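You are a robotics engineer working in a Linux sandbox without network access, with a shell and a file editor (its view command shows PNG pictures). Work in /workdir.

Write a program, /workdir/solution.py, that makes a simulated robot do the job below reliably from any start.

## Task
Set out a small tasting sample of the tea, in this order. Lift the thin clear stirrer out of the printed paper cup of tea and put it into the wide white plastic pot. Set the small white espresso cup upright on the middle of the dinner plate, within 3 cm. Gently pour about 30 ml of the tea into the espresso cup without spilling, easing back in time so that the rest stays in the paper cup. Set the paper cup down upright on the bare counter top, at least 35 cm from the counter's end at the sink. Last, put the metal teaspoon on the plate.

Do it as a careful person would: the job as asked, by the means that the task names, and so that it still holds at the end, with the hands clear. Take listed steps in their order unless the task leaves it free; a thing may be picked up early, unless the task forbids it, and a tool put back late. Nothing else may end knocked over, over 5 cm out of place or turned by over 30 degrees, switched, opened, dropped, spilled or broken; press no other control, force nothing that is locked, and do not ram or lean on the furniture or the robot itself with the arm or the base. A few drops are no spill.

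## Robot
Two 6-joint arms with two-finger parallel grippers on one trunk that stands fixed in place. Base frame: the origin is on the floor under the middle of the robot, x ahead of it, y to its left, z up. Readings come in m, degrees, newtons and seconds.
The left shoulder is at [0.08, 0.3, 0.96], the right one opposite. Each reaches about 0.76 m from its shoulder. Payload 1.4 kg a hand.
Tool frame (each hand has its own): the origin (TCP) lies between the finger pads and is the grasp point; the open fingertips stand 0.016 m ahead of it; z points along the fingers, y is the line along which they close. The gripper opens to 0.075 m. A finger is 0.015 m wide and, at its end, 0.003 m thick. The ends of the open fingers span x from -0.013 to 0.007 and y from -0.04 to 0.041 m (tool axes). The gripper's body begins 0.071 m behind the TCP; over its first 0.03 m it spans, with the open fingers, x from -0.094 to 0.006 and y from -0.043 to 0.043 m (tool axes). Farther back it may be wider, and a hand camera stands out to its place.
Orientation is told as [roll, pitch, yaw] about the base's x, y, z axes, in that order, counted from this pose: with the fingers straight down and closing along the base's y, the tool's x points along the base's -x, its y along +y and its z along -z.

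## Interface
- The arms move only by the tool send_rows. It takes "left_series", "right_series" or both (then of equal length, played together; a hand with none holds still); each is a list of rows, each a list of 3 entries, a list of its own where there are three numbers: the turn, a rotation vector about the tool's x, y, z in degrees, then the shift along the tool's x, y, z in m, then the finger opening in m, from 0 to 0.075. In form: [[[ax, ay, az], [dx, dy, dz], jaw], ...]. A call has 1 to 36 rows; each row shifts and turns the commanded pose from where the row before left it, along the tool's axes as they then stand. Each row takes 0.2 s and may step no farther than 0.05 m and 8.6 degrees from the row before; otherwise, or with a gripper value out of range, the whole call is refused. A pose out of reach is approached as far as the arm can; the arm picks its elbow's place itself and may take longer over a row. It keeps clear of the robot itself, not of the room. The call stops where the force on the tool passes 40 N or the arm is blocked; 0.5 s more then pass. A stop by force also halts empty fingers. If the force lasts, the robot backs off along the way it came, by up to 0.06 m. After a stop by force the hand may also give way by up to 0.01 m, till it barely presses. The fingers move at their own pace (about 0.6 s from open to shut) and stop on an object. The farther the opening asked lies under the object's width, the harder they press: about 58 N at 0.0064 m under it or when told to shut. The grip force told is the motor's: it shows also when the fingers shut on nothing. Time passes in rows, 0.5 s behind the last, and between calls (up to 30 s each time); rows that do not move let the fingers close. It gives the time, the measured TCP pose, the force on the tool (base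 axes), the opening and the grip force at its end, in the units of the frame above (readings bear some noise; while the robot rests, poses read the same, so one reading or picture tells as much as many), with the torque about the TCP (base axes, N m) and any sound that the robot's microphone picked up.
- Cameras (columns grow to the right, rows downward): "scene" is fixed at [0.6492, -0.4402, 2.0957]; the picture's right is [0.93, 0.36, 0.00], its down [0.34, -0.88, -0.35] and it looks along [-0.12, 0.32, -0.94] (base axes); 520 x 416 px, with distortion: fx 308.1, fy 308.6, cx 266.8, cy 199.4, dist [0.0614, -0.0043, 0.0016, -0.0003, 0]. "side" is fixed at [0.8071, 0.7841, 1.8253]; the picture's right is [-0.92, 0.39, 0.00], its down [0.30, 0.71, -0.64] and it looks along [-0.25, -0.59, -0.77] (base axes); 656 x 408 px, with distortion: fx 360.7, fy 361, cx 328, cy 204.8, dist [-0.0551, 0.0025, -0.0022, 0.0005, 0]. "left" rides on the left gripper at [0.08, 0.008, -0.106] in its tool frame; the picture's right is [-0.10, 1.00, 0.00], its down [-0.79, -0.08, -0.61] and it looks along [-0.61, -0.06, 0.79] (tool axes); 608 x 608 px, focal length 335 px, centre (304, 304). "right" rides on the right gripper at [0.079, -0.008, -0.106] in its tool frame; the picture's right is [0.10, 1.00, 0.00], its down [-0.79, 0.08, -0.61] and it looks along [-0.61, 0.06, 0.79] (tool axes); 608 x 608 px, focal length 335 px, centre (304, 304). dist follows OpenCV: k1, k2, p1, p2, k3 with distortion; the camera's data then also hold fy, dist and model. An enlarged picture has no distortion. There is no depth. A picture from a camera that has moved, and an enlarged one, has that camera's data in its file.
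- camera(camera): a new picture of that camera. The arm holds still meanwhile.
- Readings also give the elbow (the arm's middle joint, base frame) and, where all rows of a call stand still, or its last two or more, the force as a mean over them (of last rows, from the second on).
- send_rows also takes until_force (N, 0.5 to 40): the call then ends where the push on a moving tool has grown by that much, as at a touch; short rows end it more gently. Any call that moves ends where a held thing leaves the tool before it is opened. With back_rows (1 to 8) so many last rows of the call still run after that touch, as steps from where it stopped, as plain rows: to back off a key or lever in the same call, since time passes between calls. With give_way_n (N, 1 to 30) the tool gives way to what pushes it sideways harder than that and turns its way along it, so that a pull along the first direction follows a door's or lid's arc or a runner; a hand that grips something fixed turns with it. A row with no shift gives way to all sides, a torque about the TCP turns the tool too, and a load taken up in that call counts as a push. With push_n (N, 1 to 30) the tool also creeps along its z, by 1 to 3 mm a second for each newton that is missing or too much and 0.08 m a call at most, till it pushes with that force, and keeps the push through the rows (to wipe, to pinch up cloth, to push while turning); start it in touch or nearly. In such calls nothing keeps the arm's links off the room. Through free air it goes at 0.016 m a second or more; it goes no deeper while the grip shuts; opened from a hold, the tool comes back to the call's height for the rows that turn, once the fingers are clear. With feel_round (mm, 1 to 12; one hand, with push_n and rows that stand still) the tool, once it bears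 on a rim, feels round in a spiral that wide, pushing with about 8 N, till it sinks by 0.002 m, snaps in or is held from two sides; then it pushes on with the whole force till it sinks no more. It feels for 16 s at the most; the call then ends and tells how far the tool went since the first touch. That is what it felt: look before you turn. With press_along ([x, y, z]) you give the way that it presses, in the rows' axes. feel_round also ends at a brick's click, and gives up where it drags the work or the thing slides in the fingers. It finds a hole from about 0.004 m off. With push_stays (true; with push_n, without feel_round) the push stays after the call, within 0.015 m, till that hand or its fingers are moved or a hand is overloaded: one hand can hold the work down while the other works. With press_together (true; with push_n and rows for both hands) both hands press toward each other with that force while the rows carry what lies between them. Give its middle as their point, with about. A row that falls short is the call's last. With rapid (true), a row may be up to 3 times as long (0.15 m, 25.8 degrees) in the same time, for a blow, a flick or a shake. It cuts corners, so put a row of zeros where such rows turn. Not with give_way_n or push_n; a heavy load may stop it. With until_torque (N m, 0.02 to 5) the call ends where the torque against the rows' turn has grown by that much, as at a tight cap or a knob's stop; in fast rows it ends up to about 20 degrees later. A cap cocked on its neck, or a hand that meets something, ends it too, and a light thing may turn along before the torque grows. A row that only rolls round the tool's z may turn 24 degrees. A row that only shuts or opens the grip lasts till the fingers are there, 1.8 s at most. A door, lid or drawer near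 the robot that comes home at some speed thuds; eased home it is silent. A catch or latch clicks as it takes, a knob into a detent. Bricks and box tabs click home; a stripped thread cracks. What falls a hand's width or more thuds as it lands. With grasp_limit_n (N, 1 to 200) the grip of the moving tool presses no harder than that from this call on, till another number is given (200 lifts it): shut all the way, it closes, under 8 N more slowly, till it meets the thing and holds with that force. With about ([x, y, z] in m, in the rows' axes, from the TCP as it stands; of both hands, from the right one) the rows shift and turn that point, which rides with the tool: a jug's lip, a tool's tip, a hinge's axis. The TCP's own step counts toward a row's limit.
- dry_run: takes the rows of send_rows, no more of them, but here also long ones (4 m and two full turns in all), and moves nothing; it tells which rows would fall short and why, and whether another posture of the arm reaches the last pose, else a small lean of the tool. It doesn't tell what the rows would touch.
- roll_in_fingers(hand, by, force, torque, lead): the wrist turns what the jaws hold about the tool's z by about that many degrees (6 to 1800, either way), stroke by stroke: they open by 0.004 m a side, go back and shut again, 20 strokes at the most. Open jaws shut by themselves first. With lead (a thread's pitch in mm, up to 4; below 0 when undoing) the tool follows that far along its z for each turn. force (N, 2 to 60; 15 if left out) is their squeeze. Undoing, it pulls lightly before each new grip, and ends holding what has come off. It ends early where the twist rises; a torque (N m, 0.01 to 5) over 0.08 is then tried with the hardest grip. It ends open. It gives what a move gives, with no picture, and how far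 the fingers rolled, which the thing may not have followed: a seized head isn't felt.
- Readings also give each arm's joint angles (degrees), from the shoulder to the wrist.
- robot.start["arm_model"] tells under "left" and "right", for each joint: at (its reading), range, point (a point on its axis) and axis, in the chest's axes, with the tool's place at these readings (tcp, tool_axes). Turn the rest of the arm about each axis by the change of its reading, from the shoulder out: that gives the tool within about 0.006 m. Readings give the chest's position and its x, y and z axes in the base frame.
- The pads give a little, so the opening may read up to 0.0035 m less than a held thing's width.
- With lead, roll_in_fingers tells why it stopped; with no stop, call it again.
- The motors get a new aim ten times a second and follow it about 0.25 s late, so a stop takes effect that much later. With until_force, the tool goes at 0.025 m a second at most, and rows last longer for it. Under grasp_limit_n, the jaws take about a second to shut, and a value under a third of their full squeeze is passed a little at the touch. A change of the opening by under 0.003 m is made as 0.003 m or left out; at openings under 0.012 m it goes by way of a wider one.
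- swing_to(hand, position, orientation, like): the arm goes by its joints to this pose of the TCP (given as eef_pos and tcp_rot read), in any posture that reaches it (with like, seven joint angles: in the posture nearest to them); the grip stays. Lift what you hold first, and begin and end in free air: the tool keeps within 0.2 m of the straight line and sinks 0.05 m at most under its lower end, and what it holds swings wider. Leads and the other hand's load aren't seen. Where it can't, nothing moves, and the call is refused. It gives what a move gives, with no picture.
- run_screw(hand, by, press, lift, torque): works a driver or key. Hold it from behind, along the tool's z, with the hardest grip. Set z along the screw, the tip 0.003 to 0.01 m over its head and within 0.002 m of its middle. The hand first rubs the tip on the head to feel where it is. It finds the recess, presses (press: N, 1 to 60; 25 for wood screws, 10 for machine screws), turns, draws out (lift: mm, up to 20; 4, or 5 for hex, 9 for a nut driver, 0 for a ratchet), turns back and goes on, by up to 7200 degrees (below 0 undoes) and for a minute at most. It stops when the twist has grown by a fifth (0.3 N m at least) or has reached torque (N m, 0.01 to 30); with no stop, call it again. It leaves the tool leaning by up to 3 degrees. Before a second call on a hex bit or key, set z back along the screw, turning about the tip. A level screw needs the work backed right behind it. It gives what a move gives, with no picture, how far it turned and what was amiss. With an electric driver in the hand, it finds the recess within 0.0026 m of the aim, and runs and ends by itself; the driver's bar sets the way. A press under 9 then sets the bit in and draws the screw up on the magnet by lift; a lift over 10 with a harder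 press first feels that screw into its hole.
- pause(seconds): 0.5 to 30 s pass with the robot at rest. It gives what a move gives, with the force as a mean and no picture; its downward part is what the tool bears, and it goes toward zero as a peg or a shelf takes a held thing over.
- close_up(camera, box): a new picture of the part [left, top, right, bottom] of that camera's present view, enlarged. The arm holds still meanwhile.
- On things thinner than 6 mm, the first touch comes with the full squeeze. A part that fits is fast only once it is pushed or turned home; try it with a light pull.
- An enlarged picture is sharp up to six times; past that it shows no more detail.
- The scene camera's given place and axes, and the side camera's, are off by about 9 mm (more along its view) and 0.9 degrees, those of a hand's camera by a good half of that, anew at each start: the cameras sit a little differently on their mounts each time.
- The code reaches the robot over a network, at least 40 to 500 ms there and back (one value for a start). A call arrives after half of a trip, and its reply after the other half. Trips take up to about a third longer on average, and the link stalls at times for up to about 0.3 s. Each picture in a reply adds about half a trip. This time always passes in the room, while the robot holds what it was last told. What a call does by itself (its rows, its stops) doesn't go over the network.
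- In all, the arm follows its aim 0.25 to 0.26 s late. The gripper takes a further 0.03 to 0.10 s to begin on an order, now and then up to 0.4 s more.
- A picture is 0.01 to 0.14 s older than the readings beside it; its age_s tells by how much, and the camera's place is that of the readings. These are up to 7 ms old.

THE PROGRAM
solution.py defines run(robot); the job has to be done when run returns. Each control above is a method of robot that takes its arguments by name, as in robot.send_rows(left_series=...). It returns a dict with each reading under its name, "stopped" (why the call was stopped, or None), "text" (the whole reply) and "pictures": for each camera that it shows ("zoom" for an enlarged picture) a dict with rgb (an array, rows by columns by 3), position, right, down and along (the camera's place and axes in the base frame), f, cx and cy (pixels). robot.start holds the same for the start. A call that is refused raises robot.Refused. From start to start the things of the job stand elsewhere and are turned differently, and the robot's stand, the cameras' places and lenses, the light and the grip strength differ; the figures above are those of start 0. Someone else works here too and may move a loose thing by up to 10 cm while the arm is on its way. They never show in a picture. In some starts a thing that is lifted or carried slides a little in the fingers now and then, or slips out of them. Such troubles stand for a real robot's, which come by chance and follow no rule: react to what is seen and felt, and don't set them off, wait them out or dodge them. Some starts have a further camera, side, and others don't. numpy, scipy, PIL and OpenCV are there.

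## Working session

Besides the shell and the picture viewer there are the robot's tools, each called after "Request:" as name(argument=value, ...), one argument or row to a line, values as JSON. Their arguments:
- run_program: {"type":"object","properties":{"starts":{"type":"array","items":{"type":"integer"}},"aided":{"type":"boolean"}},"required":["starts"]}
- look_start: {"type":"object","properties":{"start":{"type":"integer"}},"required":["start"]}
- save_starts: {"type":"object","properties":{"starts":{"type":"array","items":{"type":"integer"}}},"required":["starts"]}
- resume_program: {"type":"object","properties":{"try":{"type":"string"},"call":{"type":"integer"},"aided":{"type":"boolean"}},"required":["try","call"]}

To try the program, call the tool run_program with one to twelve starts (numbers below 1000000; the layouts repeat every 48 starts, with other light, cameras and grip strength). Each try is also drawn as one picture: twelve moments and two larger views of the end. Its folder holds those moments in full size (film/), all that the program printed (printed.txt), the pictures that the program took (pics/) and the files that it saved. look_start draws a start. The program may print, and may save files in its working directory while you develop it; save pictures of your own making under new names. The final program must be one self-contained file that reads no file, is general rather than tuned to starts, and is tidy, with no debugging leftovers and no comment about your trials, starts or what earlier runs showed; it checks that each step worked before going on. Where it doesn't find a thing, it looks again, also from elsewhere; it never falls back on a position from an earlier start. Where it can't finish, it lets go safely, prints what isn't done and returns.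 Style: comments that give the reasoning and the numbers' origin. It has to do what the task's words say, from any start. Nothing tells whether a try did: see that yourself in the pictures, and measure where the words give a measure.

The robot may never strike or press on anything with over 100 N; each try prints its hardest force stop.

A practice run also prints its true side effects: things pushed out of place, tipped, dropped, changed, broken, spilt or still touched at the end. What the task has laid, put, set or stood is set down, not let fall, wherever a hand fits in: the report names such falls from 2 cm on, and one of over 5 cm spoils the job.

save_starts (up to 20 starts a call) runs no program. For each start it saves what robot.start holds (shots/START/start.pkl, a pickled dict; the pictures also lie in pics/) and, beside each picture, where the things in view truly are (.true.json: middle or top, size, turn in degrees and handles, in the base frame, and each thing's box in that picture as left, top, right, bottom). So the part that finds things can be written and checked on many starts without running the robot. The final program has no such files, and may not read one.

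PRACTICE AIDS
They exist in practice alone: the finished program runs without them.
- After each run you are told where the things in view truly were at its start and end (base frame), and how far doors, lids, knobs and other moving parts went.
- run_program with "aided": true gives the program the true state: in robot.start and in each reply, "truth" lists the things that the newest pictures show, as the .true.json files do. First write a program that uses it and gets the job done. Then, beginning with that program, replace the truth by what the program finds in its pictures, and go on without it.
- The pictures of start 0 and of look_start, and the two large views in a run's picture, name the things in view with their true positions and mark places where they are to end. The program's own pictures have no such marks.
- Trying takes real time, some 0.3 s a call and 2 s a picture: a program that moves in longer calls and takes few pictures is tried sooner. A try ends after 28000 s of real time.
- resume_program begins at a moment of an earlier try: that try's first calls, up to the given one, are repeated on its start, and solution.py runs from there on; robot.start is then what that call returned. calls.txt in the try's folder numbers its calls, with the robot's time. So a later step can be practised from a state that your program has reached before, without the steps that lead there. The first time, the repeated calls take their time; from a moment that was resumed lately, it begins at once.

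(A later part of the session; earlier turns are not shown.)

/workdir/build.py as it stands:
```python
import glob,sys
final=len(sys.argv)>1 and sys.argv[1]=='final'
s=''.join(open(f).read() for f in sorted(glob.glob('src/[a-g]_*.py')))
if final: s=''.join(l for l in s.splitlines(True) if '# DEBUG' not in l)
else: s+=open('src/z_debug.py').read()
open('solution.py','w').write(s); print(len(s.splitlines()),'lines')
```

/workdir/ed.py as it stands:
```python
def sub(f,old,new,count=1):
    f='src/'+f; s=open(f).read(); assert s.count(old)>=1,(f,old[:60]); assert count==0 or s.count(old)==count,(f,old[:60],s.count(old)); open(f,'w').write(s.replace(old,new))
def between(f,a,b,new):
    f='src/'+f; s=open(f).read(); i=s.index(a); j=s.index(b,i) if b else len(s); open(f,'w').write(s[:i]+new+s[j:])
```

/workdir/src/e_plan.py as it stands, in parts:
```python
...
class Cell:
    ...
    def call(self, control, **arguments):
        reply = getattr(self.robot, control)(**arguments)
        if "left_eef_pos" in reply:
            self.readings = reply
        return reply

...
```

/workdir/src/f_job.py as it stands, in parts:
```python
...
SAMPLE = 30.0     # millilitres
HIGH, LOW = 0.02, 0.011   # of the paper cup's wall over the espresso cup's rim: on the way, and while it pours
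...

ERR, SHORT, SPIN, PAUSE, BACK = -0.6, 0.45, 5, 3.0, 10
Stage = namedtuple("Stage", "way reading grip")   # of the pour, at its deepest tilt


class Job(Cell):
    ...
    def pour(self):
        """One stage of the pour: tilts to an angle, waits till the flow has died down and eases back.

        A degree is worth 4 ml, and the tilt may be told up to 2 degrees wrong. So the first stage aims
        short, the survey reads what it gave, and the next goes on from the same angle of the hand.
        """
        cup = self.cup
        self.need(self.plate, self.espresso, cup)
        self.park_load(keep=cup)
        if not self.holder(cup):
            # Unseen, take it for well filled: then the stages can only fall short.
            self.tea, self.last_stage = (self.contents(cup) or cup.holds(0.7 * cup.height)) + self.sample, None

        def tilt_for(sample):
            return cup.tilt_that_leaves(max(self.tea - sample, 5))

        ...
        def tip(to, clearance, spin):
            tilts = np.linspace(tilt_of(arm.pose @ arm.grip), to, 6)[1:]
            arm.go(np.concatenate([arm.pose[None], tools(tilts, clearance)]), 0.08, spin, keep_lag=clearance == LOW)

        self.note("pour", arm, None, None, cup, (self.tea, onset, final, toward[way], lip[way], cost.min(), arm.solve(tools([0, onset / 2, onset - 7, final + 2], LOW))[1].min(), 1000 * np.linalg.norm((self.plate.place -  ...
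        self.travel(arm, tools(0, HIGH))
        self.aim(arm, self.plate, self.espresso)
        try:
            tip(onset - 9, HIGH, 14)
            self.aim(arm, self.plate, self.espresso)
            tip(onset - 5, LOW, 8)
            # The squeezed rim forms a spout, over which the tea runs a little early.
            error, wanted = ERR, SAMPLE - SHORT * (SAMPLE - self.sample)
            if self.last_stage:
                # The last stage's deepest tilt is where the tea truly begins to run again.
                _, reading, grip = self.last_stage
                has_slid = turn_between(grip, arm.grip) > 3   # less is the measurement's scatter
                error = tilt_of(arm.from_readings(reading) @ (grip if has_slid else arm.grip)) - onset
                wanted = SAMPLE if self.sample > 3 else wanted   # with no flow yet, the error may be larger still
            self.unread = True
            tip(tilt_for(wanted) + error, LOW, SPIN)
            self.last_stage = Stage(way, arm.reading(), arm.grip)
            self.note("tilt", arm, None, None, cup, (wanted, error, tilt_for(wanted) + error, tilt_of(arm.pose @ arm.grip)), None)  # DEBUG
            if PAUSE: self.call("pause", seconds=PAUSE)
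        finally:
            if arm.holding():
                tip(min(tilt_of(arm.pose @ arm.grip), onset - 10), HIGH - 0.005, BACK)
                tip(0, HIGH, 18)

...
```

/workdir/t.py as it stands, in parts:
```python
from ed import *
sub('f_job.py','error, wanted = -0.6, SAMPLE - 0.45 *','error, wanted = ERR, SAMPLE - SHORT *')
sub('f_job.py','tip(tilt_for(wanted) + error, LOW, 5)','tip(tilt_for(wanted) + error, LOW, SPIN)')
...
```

View /workdir/pics/m.jpg

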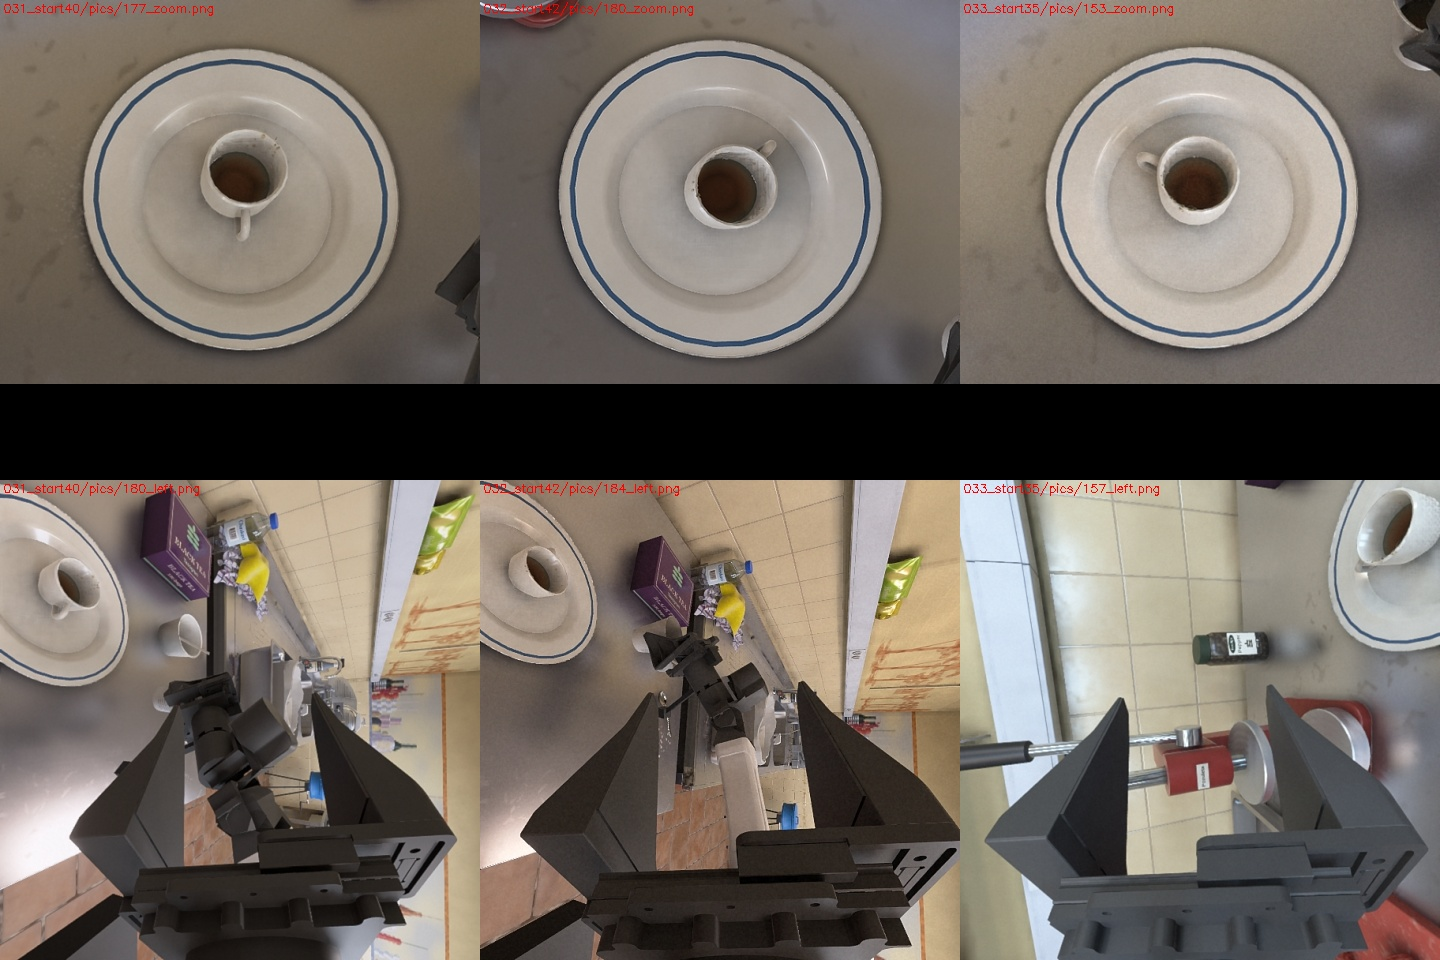

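```bash
cd /workdir && cp -r src src_bak_033 && python - <<'E'
from ed import *
sub('f_job.py','''
ERR, SHORT, SPIN, PAUSE, BACK = -0.6, 0.45, 5, 3.0, 10
''','''
''')
sub('f_job.py','''        """One stage of the pour: tilts to an angle, waits till the flow has died down and eases back.

        A degree is worth 4 ml, and the tilt may be told up to 2 degrees wrong. So the first stage aims
        short, the survey reads what it gave, and the next goes on from the same angle of the hand.
        """''','''        """One stage of the pour: tilts to an angle and eases back at once, for a stream that
        is left to die down runs along the wall and drips off the paper cup's foot.

        A degree is worth 4 ml, and the tilt may be told up to 2 degrees wrong. So the first stage aims
        short, the survey reads what it gave, and the next goes on from the same angle of the hand.
        """''')
sub('f_job.py','''            # The squeezed rim forms a spout, over which the tea runs a little early.
            error, wanted = ERR, SAMPLE - SHORT * (SAMPLE - self.sample)
            if self.last_stage:
                # The last stage's deepest tilt is where the tea truly begins to run again.
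''','''            # The flow trails the tilt by about 0.6 degrees. With 55 % of the sample
            # as the aim, 2 degrees too many still leave it short.
            error, wanted = 0.6, self.sample + 0.55 * (SAMPLE - self.sample)
            if self.last_stage:
                # What the last stage's deepest tilt truly gave tells how far off the tilts are.
''')
sub('f_job.py','''            tip(tilt_for(wanted) + error, LOW, SPIN)''','''            tip(tilt_for(wanted) + error, LOW, 10)''')
sub('f_job.py','''            if PAUSE: self.call("pause", seconds=PAUSE)
''','')
sub('f_job.py','HIGH - 0.005, BACK)','HIGH - 0.005, 20)')
E
grep -n "ERR\|SPIN\|PAUSE\|BACK\b\|SHORT" src/[a-g]_*.py; sed -n 1,20p src/f_job.py; cat src/c_arm.py
```

```text
# ---------------------------------------------------------------------------- the job
SAMPLE = 30.0     # millilitres
HIGH, LOW = 0.02, 0.011   # of the paper cup's wall over the espresso cup's rim: on the way, and while it pours
RISE = 0.04       # things travel this high: over the plate's 24 mm border, and no higher

Stage = namedtuple("Stage", "way reading grip")   # of the pour, at its deepest tilt


class Job(Cell):
    """The steps. Each has a test on the map; the first step whose test fails is the next to be
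    done, and the map is renewed after every attempt. So a slip or a moved thing just leads to
    another attempt from the state that is then seen."""

    def __init__(self, robot):
        super().__init__(robot)
        self.tea = None          # millilitres in all,
        self.sample = 0.0        # and of them in the espresso cup
        self.unread = False      # whether tea may have flowed since that was read


# ---------------------------------------------------------------------------- the arms
# Link sizes are those of robot.start["arm_model"], reduced to a closed form: a turntable, three
# parallel hinges and a wrist whose last two axes meet.
SHOULDER_OUT, UPPER_ARM, FOREARM, FOREARM_BEND, WRIST_LINK = 0.02, 0.2639, 0.2522, 13.78, 0.074
WRIST = np.array([-0.044, 0.0, -0.1663])   # where the last two axes meet, in the tool's frame
CAMERA, CAMERA_AXES = np.array([0.08, 0.0, -0.106]), np.array([[0, 1, 0], [-0.79, 0, -0.61], [-0.61, 0, 0.79]])
LINK_RADIUS, OPEN = 0.04, 0.075
# By how many degrees each joint's command has to lead for it to turn down, and up: its friction
# and its sag, as command less reading with the hand over the counter. The shoulder's band is worth 17 mm.
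LEAD = np.array([[-0.25, -1.5, -0.5, -1.4, -0.5, -0.55], [0.3, 0.1, 0.5, -0.4, 0.7, 0.4]])

# The hand as balls (x, y, z, radius) in the tool's frame, from side views of it. A finger's y
# counts from its pad. The hand's camera is a 2 cm cube on a rod and hangs lowest when the fingers point ahead.
FINGER_BALLS = np.array([
    [0.005, 0.001, 0.014, 0.002], [-0.004, 0.001, 0.014, 0.002], [0.003, 0.003, -0.002, 0.004],
    [-0.014, 0.003, 0.0, 0.004], [0.0, 0.006, -0.02, 0.007], [-0.026, 0.006, -0.02, 0.007],
    [-0.004, 0.012, -0.048, 0.012], [-0.035, 0.012, -0.046, 0.012], [-0.06, 0.012, -0.056, 0.011],
    [-0.082, 0.012, -0.061, 0.01]])
BODY_BALLS = np.array(
    [[x, y, -0.083, 0.016] for x in (-0.008, -0.044, -0.08) for y in (-0.032, 0, 0.032)]
    + [[-0.044, 0, -0.125, 0.033], [-0.044, 0, -0.166, 0.042], [0.092, 0, -0.122, 0.016]]
    + [[x, 0, -0.126, 0.008] for x in (0.0, 0.025, 0.05, 0.07)])

# A finger's silhouette in the hand's camera: outer edge, tip, inner edge.
FINGER_EDGE = np.array([[0.007, 0.0197, -0.04], [0.007, 0.0076, -0.011], [0.007, 0.0027, 0.016],
                        [0.007, 0.0001, 0.016], [-0.006, 0.0001, 0.0157], [-0.031, 0.0009, -0.015],
                        [-0.0433, 0.0017, -0.03]])
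FINGER_BASE = np.array([[x, y, -0.062] for x in (0.008, -0.06) for y in (0.0, 0.027)])
PALM = np.array([[x, y, z] for x in (0.008, -0.09) for y in (-0.066, 0.066) for z in (-0.063, -0.09)])


def both_fingers(points, opening):
    out = points + np.eye(points.shape[1])[1] * opening / 2
    return out, out * (1 - 2 * np.eye(points.shape[1])[1])


def straight(start, end, count=12):
    """Poses along a straight line and an even turn, both ends included."""
    share = np.linspace(0, 1, count)[:, None]
    spin = rotvec_of(start[:3, :3].T @ end[:3, :3])
    return rigid(start[:3, :3] @ turn(share * spin), start[:3, 3] + share * (end[:3, 3] - start[:3, 3]))


def backed(poses, back, up):
    """Tool poses drawn back level, against the way that the fingers point, and raised."""
    ahead = (poses[..., :3, 2] - 0.2 * poses[..., :3, 0]) * [1, 1, 0]   # x tells when the fingers point down
    return shifted(poses, up * UP - back * unit(ahead))


Sighting = namedtuple("Sighting", "fits shares")


class Misreading:
    """How the arms truly lie against their readings, as a Kalman filter's mean and covariance.

    A shift (m) and a turn of the trunk in the map and an offset for each joint (degrees) account
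    for all postures to 1.5 mm and 0.3 degrees. The shift is mostly the scene camera's own error.
    """
    SPREAD = np.array([0.02, 0.02, 0.004, 0.7, 0.9, 0.9] + [0.6, 0.7, 0.8, 2.5, 2.5, 2.5] * 2)
    # From look to look; no weight takes up the turntable's play.
    DRIFT = np.array([0.002, 0.002, 0.001, 0.05, 0.05, 0.05] + [0.3, 0.1, 0.15, 0.3, 0.3, 0.3] * 2)
    CHEST = np.array([0.0, 0.0, 0.96])

    def __init__(self):
        self.mean, self.doubt = 0 * self.SPREAD, np.diag(self.SPREAD ** 2)

    def trunk(self, error):
        return rigid(turn(np.radians(error[..., 3:6])), error[..., :3] + self.CHEST) @ rigid(place=-self.CHEST)

    def widen(self):
        """After a look that found nothing, the belief itself may be at fault."""
        self.doubt += np.diag((0.25 * self.SPREAD) ** 2)


class Arm:
    """One arm. Its poses are told as they truly are, in the frame of the map."""

    def __init__(self, cell, side):
        self.cell, self.side = cell, side
        self.sign = 1 if side == "right" else -1
        model, chest = cell.robot.start["arm_model"][side], cell.robot.start["chest position"]
        self.root = np.array([*model["point"][0][:2], model["point"][1][2]]) + chest
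        self.limits = np.delete(model["range"], 2, axis=0)   # the third entry is no joint
        self.error = cell.misreading
        self.own = np.arange(6) + (6 if side == "right" else 12)   # its joints' entries there
        self.calibrated = False
        self.mount = None          # correction of the camera's place on the hand, once measured
        self.command = self.reading()
        self.jaw = OPEN
        self.exit = None           # how far back and up it has to go to be clear of a thing
        self.load = None           # the thing held,
        self.grip = None           # and its pose in the tool's frame

    # -- where it is

    def told(self, what):
        return self.cell.readings[f"{self.side}_{what}"]

    def reading(self):
        angles = Rotation.from_euler("xyz", self.told("tcp_rot"), degrees=True)
        return rigid(angles.as_matrix() @ FINGERS_DOWN, self.told("eef_pos"))

    def from_readings(self, poses, error=None):
        error = self.error.mean if error is None else error
        return self.error.trunk(error) @ self.forward(self.inverse(poses)[0] + error[..., self.own])

    def to_readings(self, poses):
        return self.forward(self.solve(poses)[0])

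    @property
    def pose(self):
        return self.from_readings(self.reading())

    def azimuth_of(self, place):
        return bearing(place - self.root)

    # -- kinematics

    def solve(self, poses):
        """Joint readings, and the slack: the least of degrees to a joint's end and millimetres to full stretch."""
        joints, slack = self.inverse(np.linalg.inv(self.error.trunk(self.error.mean)) @ poses)
        joints = joints - self.error.mean[self.own]
        return joints, np.minimum(slack, np.minimum(joints - self.limits[:, 0], self.limits[:, 1] - joints).min(-1))

    def inverse(self, poses):
        """The same for a faultless arm whose joints have no ends."""
        wrist = poses[..., :3, 3] + poses[..., :3, :3] @ WRIST - self.root
        swing = bearing(wrist)
        axes = about(2, -swing) @ poses[..., :3, :3]
        sideways = np.degrees(np.arcsin(np.clip(axes[..., 1, 2], -1, 1)))
        dip = np.degrees(np.arctan2(-axes[..., 0, 2], -axes[..., 2, 2]))
        rest = np.swapaxes(about(1, dip) @ about(0, sideways) @ FINGERS_DOWN, -1, -2) @ axes
        out = np.hypot(wrist[..., 0], wrist[..., 1]) - SHOULDER_OUT + WRIST_LINK * np.sin(np.radians(dip))
        high = wrist[..., 2] + WRIST_LINK * np.cos(np.radians(dip))
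        span = np.hypot(out, high)
        bend = np.arccos(np.clip((span ** 2 - UPPER_ARM ** 2 - FOREARM ** 2) / (2 * UPPER_ARM * FOREARM), -1, 1))
        shoulder = np.degrees(np.arctan2(out, high)
                              - np.arctan2(FOREARM * np.sin(bend), UPPER_ARM + FOREARM * np.cos(bend)))
        elbow = np.degrees(bend) + FOREARM_BEND
        joints = np.stack([self.sign * swing, shoulder, elbow, dip + 180 - shoulder - elbow,
                           90 - self.sign * sideways, self.sign * bearing(rest[..., :, 0])], -1)
        # Near the turntable's axis, and with the wrist bent far aside, small moves need fast joints.
        return joints, np.minimum.reduce([1000 * (UPPER_ARM + FOREARM - span), 72 - np.abs(sideways),
                                          1000 * (np.hypot(wrist[..., 0], wrist[..., 1]) - 0.13)])

    def skeleton(self, joints):
        """Shoulder, elbow, end of the forearm and wrist (... x 4 x 3) of that faultless arm."""
        lean = np.radians(np.cumsum(joints[..., 1:4], -1) - [0, FOREARM_BEND, 0])
        lengths = np.array([UPPER_ARM, FOREARM, WRIST_LINK])
        out, high = (np.insert(np.cumsum(lengths * f(lean), -1), 0, 0, axis=-1) for f in (np.sin, np.cos))
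        radial = heading(self.sign * joints[..., :1])
        return self.root + (out + SHOULDER_OUT)[..., None] * radial + high[..., None] * UP

    def forward(self, joints):
        axes = (about(2, self.sign * joints[..., 0]) @ about(1, joints[..., 1:4].sum(-1) - 180)
                @ about(0, self.sign * (90 - joints[..., 4])) @ FINGERS_DOWN @ about(2, self.sign * joints[..., 5]))
        return rigid(axes, self.skeleton(joints)[..., 3, :] - axes @ WRIST)

    def around(self, start, end, count=16):
        """A path that is straight as seen from the turntable; it keeps an upright load upright."""
        swings = np.linspace(*(self.azimuth_of(p[:3, 3]) for p in (start, end)), count)
        table = rigid(about(2, swings), self.root)
        return table @ straight(np.linalg.inv(table[0]) @ start, np.linalg.inv(table[-1]) @ end, count)

    def by_joints(self, start, end, count=16):
        path = self.from_readings(self.forward(np.linspace(self.solve(start)[0], self.solve(end)[0], count)))
        return np.concatenate([start[None], path[1:-1], end[None]])

    def facing(self, azimuth, radius, height, pitch):
        """A tool pose that points straight away from the turntable."""
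        return rigid(pointing(azimuth, pitch), self.root * [1, 1, 0] + radius * heading(azimuth) + height * UP)

    def balls(self, poses, opening, grips=None, load=None):
        """Balls (... x n x 4) that stand for the hand, its load and the arm's links at these poses."""
        own = np.vstack([*both_fingers(FINGER_BALLS, opening), BODY_BALLS])
        bones = self.skeleton(self.solve(poses)[0]) + self.error.mean[:3]
        links = [bones[..., k, :] + share * (bones[..., k + 1, :] - bones[..., k, :])
                 for k, count in enumerate((5, 5, 2)) for share in np.arange(count) / count]
        middles, radii = [carry(poses, own[:, :3]), np.stack(links, -2)], [own[:, 3], [LINK_RADIUS] * len(links)]
        if grips is not None:
            hull = (load or self.load).hull
            middles, radii = middles + [carry(poses @ grips, hull)], radii + [[0.001] * len(hull)]
        middles = np.concatenate(middles, -2)
        return np.concatenate([middles, np.concatenate(radii)[:, None] + 0 * middles[..., :1]], -1)

    # -- moving

    def send(self, commands, **options):
        """Plays poses, told as readings, one to a row; returns why it stopped, or None."""
        for first in range(0, len(commands), 36):   # the most rows that a call takes
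            chain = np.concatenate([self.command[None], commands[first:first + 36]])
            steps = np.linalg.inv(chain[:-1]) @ chain[1:]
            rows = [[np.degrees(rotvec_of(s[:3, :3])).tolist(), s[:3, 3].tolist(), self.jaw] for s in steps]
            reply = self.cell.call("send_rows", **{f"{self.side}_series": rows}, **options)
            self.command = chain[-1]
            # The joints' give explains 2 cm and 3 degrees; beyond that the robot has dropped the rest of its aim.
            reached = self.reading()
            short = shift_between(self.command, reached) > 0.035 or turn_between(self.command, reached) > 6
            if reply["stopped"] or short or "out of reach" in reply["text"]:
                self.command = reached
                return reply["stopped"] or "out of reach"
        return None

    def follow(self, path, speed, spin, keep_lag):
        """Runs along a path that begins at the tool, easing in and out, at up to m/s and degrees/s."""
        path = self.to_readings(path)
        spins = rotvec_of(np.swapaxes(path[:-1, :3, :3], 1, 2) @ path[1:, :3, :3])
        moves = np.diff(path[:, :3, 3], axis=0)
        joint_moves = np.abs(np.diff(self.inverse(path)[0], axis=0)).max(1)
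        seconds = np.maximum.reduce([np.linalg.norm(moves, axis=1) / speed, joint_moves / 45,
                                     np.degrees(np.linalg.norm(spins, axis=1)) / spin]) + 1e-6
        clock = np.r_[0, np.cumsum(seconds)]
        count = int(np.ceil(clock[-1] / 0.2)) + 2   # a row takes 0.2 s; the first and last two are slower
        pace = np.minimum(np.minimum(np.arange(1, count + 1), np.arange(count, 0, -1)) / 3, 1)
        pace = np.minimum(pace * max(1, clock[-1] / 0.2 / pace.sum()), 1)
        at = np.interp(np.cumsum(pace) / pace.sum() * clock[-1], clock, np.arange(len(path)))
        k = np.minimum(at.astype(int), len(moves) - 1)
        part = (at - k)[:, None]
        poses = rigid(path[k, :3, :3] @ turn(part * spins[k]), path[k, :3, 3] + part * moves[k])
        return self.send(self.leading(poses, keep_lag))

    def leading(self, poses, keep_lag):
        """Commands that bring the soft joints to these readings: each runs ahead of its joint,
        the way that it turns. A lag beyond the usual fades out, unless it is to be kept."""
        joints = self.inverse(np.concatenate([self.reading()[None], poses]))[0]
        lead, commands = self.inverse(self.command)[0] - joints[0], [self.command]
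        excess = np.array([np.minimum(lead - LEAD[0], 0), np.maximum(lead - LEAD[1], 0)])
        for aim, step, left in zip(joints[1:], np.diff(joints, axis=0), np.linspace(1, keep_lag, len(joints))[1:]):
            lead = np.clip(lead + 4 * step, *(LEAD + left * excess))
            command = self.forward(np.clip(aim + lead, *self.limits.T))
            # A row may step 0.05 m and 8.6 degrees.
            rows = max(shift_between(command, commands[-1]) / 0.049, turn_between(command, commands[-1]) / 8.5)
            commands.extend(straight(commands[-1], command, int(rows) + 2)[1:])
        return np.array(commands[1:])

    def go(self, path, speed, spin, keep_lag=False):
        """A move that has to get through."""
        stopped = self.follow(path, speed, spin, keep_lag)
        if self.load is not None:
            if not self.holding():
                raise Trouble(f"the {self.load.name} has slipped out of the fingers")
            self.firm_up()
        if stopped and stopped != "out of reach":
            raise Trouble(f"the {self.side} arm was stopped: {stopped}")

    def slide(self, goal, speed=0.08, spin=25.0, keep_lag=False):
        self.go(straight(self.pose, goal), speed, spin, keep_lag)

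    def touch_down(self, goal):
        """Comes down on the goal and feels for the surface: there the tool stops following its command."""
        self.slide(goal, 0.04)
        heights = [self.pose[2, 3]]
        for _ in range(8):
            self.slide(shifted(self.pose, -0.004 * UP), keep_lag=True)
            heights.append(self.pose[2, 3])
            # Friction alone can swallow a step or two, so a stall well above the goal has to last.
            steps = 1 if heights[-1] < goal[2, 3] + 0.003 else 3
            if len(heights) > steps and heights[-1 - steps] - heights[-1] < 0.0015 * steps:
                return
        raise Trouble(f"the {self.side} hand finds nothing under it")

    def settle(self, goal, within=0.002, tries=3):
        """Works the command against the joints' friction till the tool is at the goal."""
        for _ in range(tries):
            if shift_between(self.pose, goal) < within and turn_between(self.pose, goal) < 1.4:
                return
            self.slide(goal, keep_lag=True)

    def set_jaw(self, opening, **options):
        self.jaw = float(opening)
        self.send(self.command[None], **options)
        return self.told("gripper_width")

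    def holding(self):
        """Whether the fingers still feel their load. The robot may report it lost when the grip has
        merely slackened, so that is no reason to open them."""
        low, high = self.load.widths
        return low < self.told("gripper_width") < high and self.told("gripper_force") > 3

    def firm_up(self):
        """A yielding cup that has slid sits narrower between the pads and presses less.
        The jaws' least step, 3 mm, wins back 4 N; two such steps will not dent it."""
        if self.load.give and self.told("gripper_force") < 10.5 and self.jaw > self.load.shut - 0.005:
            self.set_jaw(self.jaw - 0.0032)

    # -- looking

    def picture(self, box=None):
        """A picture of the hand's camera, or a part of it enlarged, told in the tool's frame."""
        if box is None:
            view = View(self.cell.call("camera", camera=self.side)["pictures"][self.side])
        else:
            view = View(self.cell.call("close_up", camera=self.side, box=box)["pictures"]["zoom"])
        view = view.moved(np.linalg.inv(self.reading()))
        if self.mount is None:
            self.mount = self.measure_mount(view)
        return view.moved(self.mount).without(PALM)

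    def past_fingers(self, view):
        """Such a picture told in the map, with the fingers and their load masked."""
        hulls = list(both_fingers(np.vstack([FINGER_EDGE, FINGER_BASE]), self.told("gripper_width")))
        if self.load is not None:
            hulls.append(carry(self.grip, self.load.hull))
        return view.without(*hulls).moved(self.pose)

    def measure_mount(self, view):
        """The camera sits up to 1 cm beside its given place and 2 cm before or behind it.
        The fingers in its picture tell where."""
        points, along = polyline(FINGER_EDGE, [20, 12, 4, 8, 14, 10])
        outline = np.vstack(both_fingers(points, self.told("gripper_width"))), np.vstack(both_fingers(along, 0))
        shifts = box_of_shifts(view, 0.014, 0.001, 0.03, 0.002)
        start = np.r_[shifts[edge_match(view, edge_field(view, 1.2), outline, shifts).argmax()], 0, 0, 0]
        x, found, *_ = fit(view, lambda x: placed(outline, rigid(turn(x[3:]), x[:3])), start, [0.008] * 6, (4, 3, 2, 2))
        if found.mean() < 0.8:
            raise Trouble(f"the {self.side} camera does not show its fingers")
        return np.linalg.inv(rigid(turn(x[3:]), x[:3]))

    def sight(self, view, anchor=None):
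        """Learns how the arm truly lies by laying the map's things on a picture of its camera.

        All but the anchor may stand 2 mm off their places. Nothing is learnt unless the anchor fits,
        or with none in view the whole. Tells that, and the share of its edges that each thing in view shows.
        """
        view, reading, pose, error = self.past_fingers(view), self.reading(), self.pose, self.error
        things = [anchor] * (anchor is not None) + [t for t in self.cell.landmarks() if t is not anchor]
        outlines = [self.in_sight(view, t, things) for t in things]
        owner = np.concatenate([np.full(len(o[0]), k) for k, o in enumerate(outlines)])
        points, along = join(outlines)
        if len(points) < 25:
            return Sighting(False, {})
        # The picture tells the tool's pose only: six blends of the errors, each of unit spread.
        doubt = error.doubt + np.diag(error.DRIFT ** 2 * np.isin(np.arange(18), np.r_[:6, self.own]))
        root = np.linalg.cholesky(doubt)
        moves = self.from_readings(reading, error.mean + 0.01 * root.T) - pose
        blends = root @ np.linalg.svd(moves.reshape(18, 16))[0][:, :6]

        def outline_at(x):
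            off = np.pad(np.resize(x[6:], (len(things), 2)), ((0, 0), (0, 1))) * [[t is not anchor] for t in things]
            true = self.from_readings(reading, error.mean + blends @ x[:6])
            return placed((points + 0.002 * off[owner], along), pose @ np.linalg.inv(true))

        start = np.pad(rough_fit(view, outline_at, np.ones(6)), (0, 2 * len(things)))
        x, found, seen, left = fit(view, outline_at, start, np.ones(len(start)), (4, 3, 2, 2))
        shares = {t: found[owner == k].sum() / seen[owner == k].sum()
                  for k, t in enumerate(things) if seen[owner == k].sum() >= 25}
        fits = shares[anchor] > anchor.likely if anchor in shares else found.sum() > 0.6 * max(seen.sum(), 150)
        fits = fits and np.linalg.norm(x[:6]) < 5
        self.cell.note("sight", self, view, outline_at(x), things[0], (fits, shares, x), self.from_readings(reading, error.mean + blends @ x[:6]))  # DEBUG
        if fits:
            error.mean = error.mean + blends @ x[:6]
            error.doubt = doubt - blends @ (np.eye(6) - left[:6, :6]) @ blends.T
            self.calibrated = True
        return Sighting(fits, shares)

    @staticmethod
    def in_sight(view, thing, things):
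        """The part of a thing's outline that neither the hand nor a nearer vessel hides."""
        def distance(t):
            return np.linalg.norm(t.place - view.eye)

        nearer = [carry(t.pose, t.hull) for t in things if isinstance(t, Vessel) and t is not thing
                  and (distance(t) < distance(thing) or not isinstance(thing, Vessel))]
        points, along = thing.edges(view.eye)
        shows = sample(view.without(*nearer).clear, view.project(points)) > 0.99
        shows &= (points - view.eye) @ view.axes[2] > 0.02
        return points[shows], along[shows]

    def check_grip(self, view):
        """Measures how the held vessel sits in the fingers; returns whether it was seen there."""
        points, along = self.load.edges(view.eye, self.grip)
        outline = points * [1, 1 - self.load.give * self.told("gripper_force"), 1], along

        def slip(x):
            return rigid(turn(x[3:]), x[:3])

        def fitted(start, spread):
            x, found, seen, _ = fit(view, lambda x: placed(outline, slip(x)), start, spread, (4, 3, 2, 2))
            return found.sum() / max(seen.sum(), 20), x

        share, x = fitted(np.zeros(6), [0.002, 0.002, 0.002, 0.03, 0.03, 0.03])
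        if share < 0.7:
            # Between the pads it mostly slides and swings about their common axis; a knock can also roll it.
            slides = np.stack(combinations(range(-12, 13), range(-2, 3), range(-5, 6)), 1) * [0.0015, 0.002, 0.003]
            field, tries = edge_field(view, 1.5), []
            for swing, roll in np.radians(combinations(np.arange(-21, 22, 3), [-6, 0, 6])).T:
                match = edge_match(view, field, placed(outline, rigid(turn([0, swing, roll]))), slides)
                match -= 0.03 * ((slides ** 2).sum(1) / 0.015 ** 2 + (swing / 0.3) ** 2 + (roll / 0.15) ** 2)
                tries.append((match.max(), *slides[match.argmax()], 0, swing, roll))
            slid = fitted(max(tries)[1:], [0.008, 0.003, 0.008, 0.03, 0.15, 0.06])
            if slid[0] > share + 0.08:
                share, x = slid
        self.cell.note("grip", self, view, placed(outline, slip(x)), self.load, share, slip(x))  # DEBUG
        if share > self.load.likely:
            self.grip = slip(x) @ self.grip
        return share > self.load.likely
```

```bash
cd /workdir && python build.py && python -c "import solution" && grep -c "STATES" solution.py
```

```text
2044 lines
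0
```

Request:
run_program(
  starts=[140,141,143,173,179,184,186,187,148,167,144,163],
)

```text
start 140: the program ran to its end; ended at 49 s after 36 calls; force stops 0; side effects: stirrer is still touched; picture: runs/034_start140/film.png
truly, at the start (base frame, m): deli pot middle [0.739, -0.528, 0.881], turned -77.0 degrees; espresso cup middle [0.462, -0.282, 0.878], turned -51.0 degrees; dinner plate middle [0.66, -0.23, 0.862], turned -90.0 degrees; paper cup middle [0.55, -0.398, 0.894], turned -90.0 degrees; cooled counter top top [0.71, 0.65, 0.85], turned -90.0 degrees; teaspoon middle [0.368, -0.532, 0.857], turned 113.0 degrees; ham pack middle [0.43, 0.25, 0.855], turned -90.0 degrees; mince portion middle [0.66, 0.37, 0.889], turned 56.0 degrees; cooled counter defrost button middle [0.322, -0.441, 0.678], slid to -0.0 (shut 0.0, open 0.004); cooled counter standby button middle [0.322, -0.441, 0.663], slid to -0.0 (shut 0.0, open 0.004); mince portion middle [0.66, 0.47, 0.889], turned 67.0 degrees; prep board middle [0.71, 0.47, 0.859], turned -88.0 degrees; mince portion middle [0.66, 0.57, 0.889], turned -174.0 degrees; mince portion middle [0.76, 0.47, 0.889], turned -101.0 degrees; deep steel pan middle [0.592, -0.818, 0.94], turned -1.0 degrees
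truly, at the end (base frame, m): drink stirrer middle [0.566, -0.401, 1.048], turned -124.0 degrees; deli pot middle [0.739, -0.528, 0.881], turned -77.0 degrees; espresso cup middle [0.462, -0.282, 0.878], turned -51.0 degrees; dinner plate middle [0.66, -0.23, 0.862], turned -90.0 degrees; paper cup middle [0.55, -0.398, 0.894], turned -90.0 degrees; cooled counter top top [0.71, 0.65, 0.85], turned -90.0 degrees; teaspoon middle [0.368, -0.532, 0.857], turned 113.0 degrees; tea box middle [0.882, -0.424, 0.883], turned -96.0 degrees; bottle cap middle [0.985, -0.549, 1.063], turned -115.0 degrees; deep steel pan middle [0.592, -0.818, 0.94], turned -1.0 degrees; water bottle middle [0.985, -0.549, 0.958], turned -115.0 degrees
truly, parts that move: cooled counter defrost button slides from 0 (shut) to 4 (open) mm: -0 at the start, -0 to -0 on the way, -0 at the end; cooled counter standby button slides from 0 (shut) to 4 (open) mm: -0 at the start, -0 to -0 on the way, -0 at the end
 speed, spin, keep_lag)
    ~~~~~~~^^^^^^^^^^^^^^^^^^^^^^^^^^^^^^^^^^^^^^^^^^^^^^^^^^
  File "solution.py", line 842, in go
    self.firm_up()
    ~~~~~~~~~~~~^^
  File "solution.py", line 883, in firm_up
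    if self.load.give and self.told("gripper_force") < 10.5 and self.jaw > self.load.shut - 0.005:
       ^^^^^^^^^^^^^^
AttributeError: 'Stirrer' object has no attribute 'give'. Did you mean: 'glide'?

Traceback (most recent call last):
  File "solution.py", line 1961, in run
    job.work()
    ~~~~~~~~^^
  File "solution.py", line 1566, in work
    self.attempt(name, action)
    ~~~~~~~~~~~~^^^^^^^^^^^^^^
  File "solution.py", line 1573, in attempt
    action()
    ~~~~~~^^
  File "solution.py", line 1819, in move_stirrer
    self.take(self.stirrer, *plan, rise)
    ~~~~~~~~~^^^^^^^^^^^^^^^^^^^^^^^^^^^
  File "solution.py", line 1711, in take
    arm.slide(shifted(arm.pose, rise * UP), 0.06)
    ~~~~~~~~~^^^^^^^^^^^^^^^^^^^^^^^^^^^^^^^^^^^^
  File "solution.py", line 847, in slide
    self.go(straight(self.pose, goal), speed, spin, keep_lag)
    ~~~~~~~^^^^^^^^^^^^^^^^^^^^^^^^^^^^^^^^^^^^^^^^^^^^^^^^^^
  File "solution.py", line 842, in go
    self.firm_up()
    ~~~~~~~~~~~~^^
  File "solution.py", line 883, in firm_up
    if self.load.give and self.told("gripper_force") < 10.5 and self.jaw > self.load.shut - 0.005:
       ^^^^^^^^^^^^^^
AttributeError: 'Stirrer' object has no attribute 'give'. Did you mean: 'glide'?

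During handling of the above exception, another exception occurred:

Traceback (most recent call last):
  File "solution.py", line 2038, in run
    try: _run(robot)
         ~~~~^^^^^^^
  File "solution.py", line 1966, in run
    job.attempt("let go safely", wind_up)
    ~~~~~~~~~~~^^^^^^^^^^^^^^^^^^^^^^^^^^
  File "solution.py", line 1573, in attempt
    action()
    ~~~~~~^^
  File "solution.py", line 1767, in recover
    arm.slide(shifted(held, 0.03 * UP) @ np.linalg.inv(arm.grip), 0.05)
    ~~~~~~~~~^^^^^^^^^^^^^^^^^^^^^^^^^^^^^^^^^^^^^^^^^^^^^^^^^^^^^^^^^^
  File "solution.py", line 847, in slide
    self.go(straight(self.pose, goal), speed, spin, keep_lag)
    ~~~~~~~^^^^^^^^^^^^^^^^^^^^^^^^^^^^^^^^^^^^^^^^^^^^^^^^^^
  File "solution.py", line 842, in go
    self.firm_up()
    ~~~~~~~~~~~~^^
  File "solution.py", line 883, in firm_up
    if self.load.give and self.told("gripper_force") < 10.5 and self.jaw > self.load.shut - 0.005:
       ^^^^^^^^^^^^^^
AttributeError: 'Stirrer' object has no attribute 'give'. Did you mean: 'glide'?

start 141: the program ran to its end; ended at 47 s after 38 calls; force stops 0; side effects: stirrer is still touched; picture: runs/034_start141/film.png
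truly, at the start (base frame, m): drink stirrer middle [0.559, -0.505, 0.907], turned -92.0 degrees; deli pot middle [0.695, -0.5, 0.881], turned 82.0 degrees; espresso cup middle [0.459, -0.341, 0.878], turned 69.0 degrees; dinner plate middle [0.667, -0.23, 0.862], turned -99.0 degrees; paper cup middle [0.55, -0.498, 0.894], turned -90.0 degrees; cooled counter top top [0.71, 0.55, 0.85], turned -90.0 degrees; teaspoon middle [0.369, -0.52, 0.857], turned -19.0 degrees; ham pack middle [0.43, 0.15, 0.855], turned -90.0 degrees; cooled counter defrost button middle [0.322, -0.541, 0.678], slid to -0.0 (shut 0.0, open 0.004); cooled counter standby button middle [0.322, -0.541, 0.663], slid to -0.0 (shut 0.0, open 0.004); mince portion middle [0.66, 0.27, 0.889], turned 56.0 degrees; mince portion middle [0.66, 0.37, 0.889], turned 67.0 degrees; mince portion middle [0.66, 0.47, 0.889], turned -174.0 degrees; prep board middle [0.71, 0.37, 0.859], turned -88.0 degrees; mince portion middle [0.76, 0.37, 0.889], turned -101.0 degrees; mince portion middle [0.76, 0.47, 0.889], turned 175.0 degrees
truly, at the end (base frame, m): drink stirrer middle [0.561, -0.507, 1.055], turned -39.0 degrees; deli pot middle [0.695, -0.5, 0.881], turned 82.0 degrees; espresso cup middle [0.459, -0.341, 0.878], turned 69.0 degrees; dinner plate middle [0.667, -0.23, 0.862], turned -99.0 degrees; paper cup middle [0.549, -0.497, 0.894], turned -90.0 degrees; cooled counter top top [0.71, 0.55, 0.85], turned -90.0 degrees; teaspoon middle [0.369, -0.52, 0.857], turned -19.0 degrees; tea box middle [0.882, -0.524, 0.883], turned -96.0 degrees; bottle cap middle [0.985, -0.649, 1.063], turned -115.0 degrees; deep steel pan middle [0.592, -0.918, 0.94], turned -1.0 degrees
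truly, parts that move: cooled counter defrost button slides from 0 (shut) to 4 (open) mm: -0 at the start, -0 to -0 on the way, -0 at the end; cooled counter standby button slides from 0 (shut) to 4 (open) mm: -0 at the start, -0 to -0 on the way, -0 at the end
 speed, spin, keep_lag)
    ~~~~~~~^^^^^^^^^^^^^^^^^^^^^^^^^^^^^^^^^^^^^^^^^^^^^^^^^^
  File "solution.py", line 842, in go
    self.firm_up()
    ~~~~~~~~~~~~^^
  File "solution.py", line 883, in firm_up
    if self.load.give and self.told("gripper_force") < 10.5 and self.jaw > self.load.shut - 0.005:
       ^^^^^^^^^^^^^^
AttributeError: 'Stirrer' object has no attribute 'give'. Did you mean: 'glide'?

Traceback (most recent call last):
  File "solution.py", line 1961, in run
    job.work()
    ~~~~~~~~^^
  File "solution.py", line 1566, in work
    self.attempt(name, action)
    ~~~~~~~~~~~~^^^^^^^^^^^^^^
  File "solution.py", line 1573, in attempt
    action()
    ~~~~~~^^
  File "solution.py", line 1819, in move_stirrer
    self.take(self.stirrer, *plan, rise)
    ~~~~~~~~~^^^^^^^^^^^^^^^^^^^^^^^^^^^
  File "solution.py", line 1711, in take
    arm.slide(shifted(arm.pose, rise * UP), 0.06)
    ~~~~~~~~~^^^^^^^^^^^^^^^^^^^^^^^^^^^^^^^^^^^^
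  File "solution.py", line 847, in slide
    self.go(straight(self.pose, goal), speed, spin, keep_lag)
    ~~~~~~~^^^^^^^^^^^^^^^^^^^^^^^^^^^^^^^^^^^^^^^^^^^^^^^^^^
  File "solution.py", line 842, in go
    self.firm_up()
    ~~~~~~~~~~~~^^
  File "solution.py", line 883, in firm_up
    if self.load.give and self.told("gripper_force") < 10.5 and self.jaw > self.load.shut - 0.005:
       ^^^^^^^^^^^^^^
AttributeError: 'Stirrer' object has no attribute 'give'. Did you mean: 'glide'?

During handling of the above exception, another exception occurred:

Traceback (most recent call last):
  File "solution.py", line 2038, in run
    try: _run(robot)
         ~~~~^^^^^^^
  File "solution.py", line 1966, in run
    job.attempt("let go safely", wind_up)
    ~~~~~~~~~~~^^^^^^^^^^^^^^^^^^^^^^^^^^
  File "solution.py", line 1573, in attempt
    action()
    ~~~~~~^^
  File "solution.py", line 1767, in recover
    arm.slide(shifted(held, 0.03 * UP) @ np.linalg.inv(arm.grip), 0.05)
    ~~~~~~~~~^^^^^^^^^^^^^^^^^^^^^^^^^^^^^^^^^^^^^^^^^^^^^^^^^^^^^^^^^^
  File "solution.py", line 847, in slide
    self.go(straight(self.pose, goal), speed, spin, keep_lag)
    ~~~~~~~^^^^^^^^^^^^^^^^^^^^^^^^^^^^^^^^^^^^^^^^^^^^^^^^^^
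  File "solution.py", line 842, in go
    self.firm_up()
    ~~~~~~~~~~~~^^
  File "solution.py", line 883, in firm_up
    if self.load.give and self.told("gripper_force") < 10.5 and self.jaw > self.load.shut - 0.005:
       ^^^^^^^^^^^^^^
AttributeError: 'Stirrer' object has no attribute 'give'. Did you mean: 'glide'?

start 143: the program ran to its end; ended at 57 s after 36 calls; force stops 0; side effects: stirrer is still touched; picture: runs/034_start143/film.png
truly, at the start (base frame, m): deli pot middle [0.663, -0.532, 0.881], turned 45.0 degrees; espresso cup middle [0.372, -0.299, 0.878], turned -5.0 degrees; dinner plate middle [0.667, -0.269, 0.862], turned -14.0 degrees; paper cup middle [0.55, -0.498, 0.894], turned -90.0 degrees; cooled counter top top [0.71, 0.55, 0.85], turned -90.0 degrees; teaspoon middle [0.531, -0.637, 0.857], turned 115.0 degrees; ham pack middle [0.43, 0.15, 0.855], turned -90.0 degrees; cooled counter defrost button middle [0.322, -0.541, 0.678], slid to -0.0 (shut 0.0, open 0.004); cooled counter standby button middle [0.322, -0.541, 0.663], slid to -0.0 (shut 0.0, open 0.004); mince portion middle [0.66, 0.27, 0.889], turned 56.0 degrees; mince portion middle [0.66, 0.37, 0.889], turned 67.0 degrees; mince portion middle [0.66, 0.47, 0.889], turned -174.0 degrees; prep board middle [0.71, 0.37, 0.859], turned -88.0 degrees; mince portion middle [0.76, 0.37, 0.889], turned -101.0 degrees; mince portion middle [0.76, 0.47, 0.889], turned 175.0 degrees
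truly, at the end (base frame, m): drink stirrer middle [0.56, -0.507, 1.051], turned -130.0 degrees; deli pot middle [0.663, -0.532, 0.881], turned 45.0 degrees; espresso cup middle [0.372, -0.299, 0.878], turned -5.0 degrees; dinner plate middle [0.667, -0.269, 0.862], turned -14.0 degrees; paper cup middle [0.55, -0.497, 0.894], turned -89.0 degrees; cooled counter top top [0.71, 0.55, 0.85], turned -90.0 degrees; teaspoon middle [0.531, -0.637, 0.857], turned 115.0 degrees; tea box middle [0.882, -0.524, 0.883], turned -96.0 degrees; deep steel pan middle [0.592, -0.918, 0.94], turned -1.0 degrees; bottle cap middle [0.985, -0.649, 1.063], turned -115.0 degrees
truly, parts that move: cooled counter defrost button slides from 0 (shut) to 4 (open) mm: -0 at the start, -0 to -0 on the way, -0 at the end; cooled counter standby button slides from 0 (shut) to 4 (open) mm: -0 at the start, -0 to -0 on the way, -0 at the end
 speed, spin, keep_lag)
    ~~~~~~~^^^^^^^^^^^^^^^^^^^^^^^^^^^^^^^^^^^^^^^^^^^^^^^^^^
  File "solution.py", line 842, in go
    self.firm_up()
    ~~~~~~~~~~~~^^
  File "solution.py", line 883, in firm_up
    if self.load.give and self.told("gripper_force") < 10.5 and self.jaw > self.load.shut - 0.005:
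       ^^^^^^^^^^^^^^
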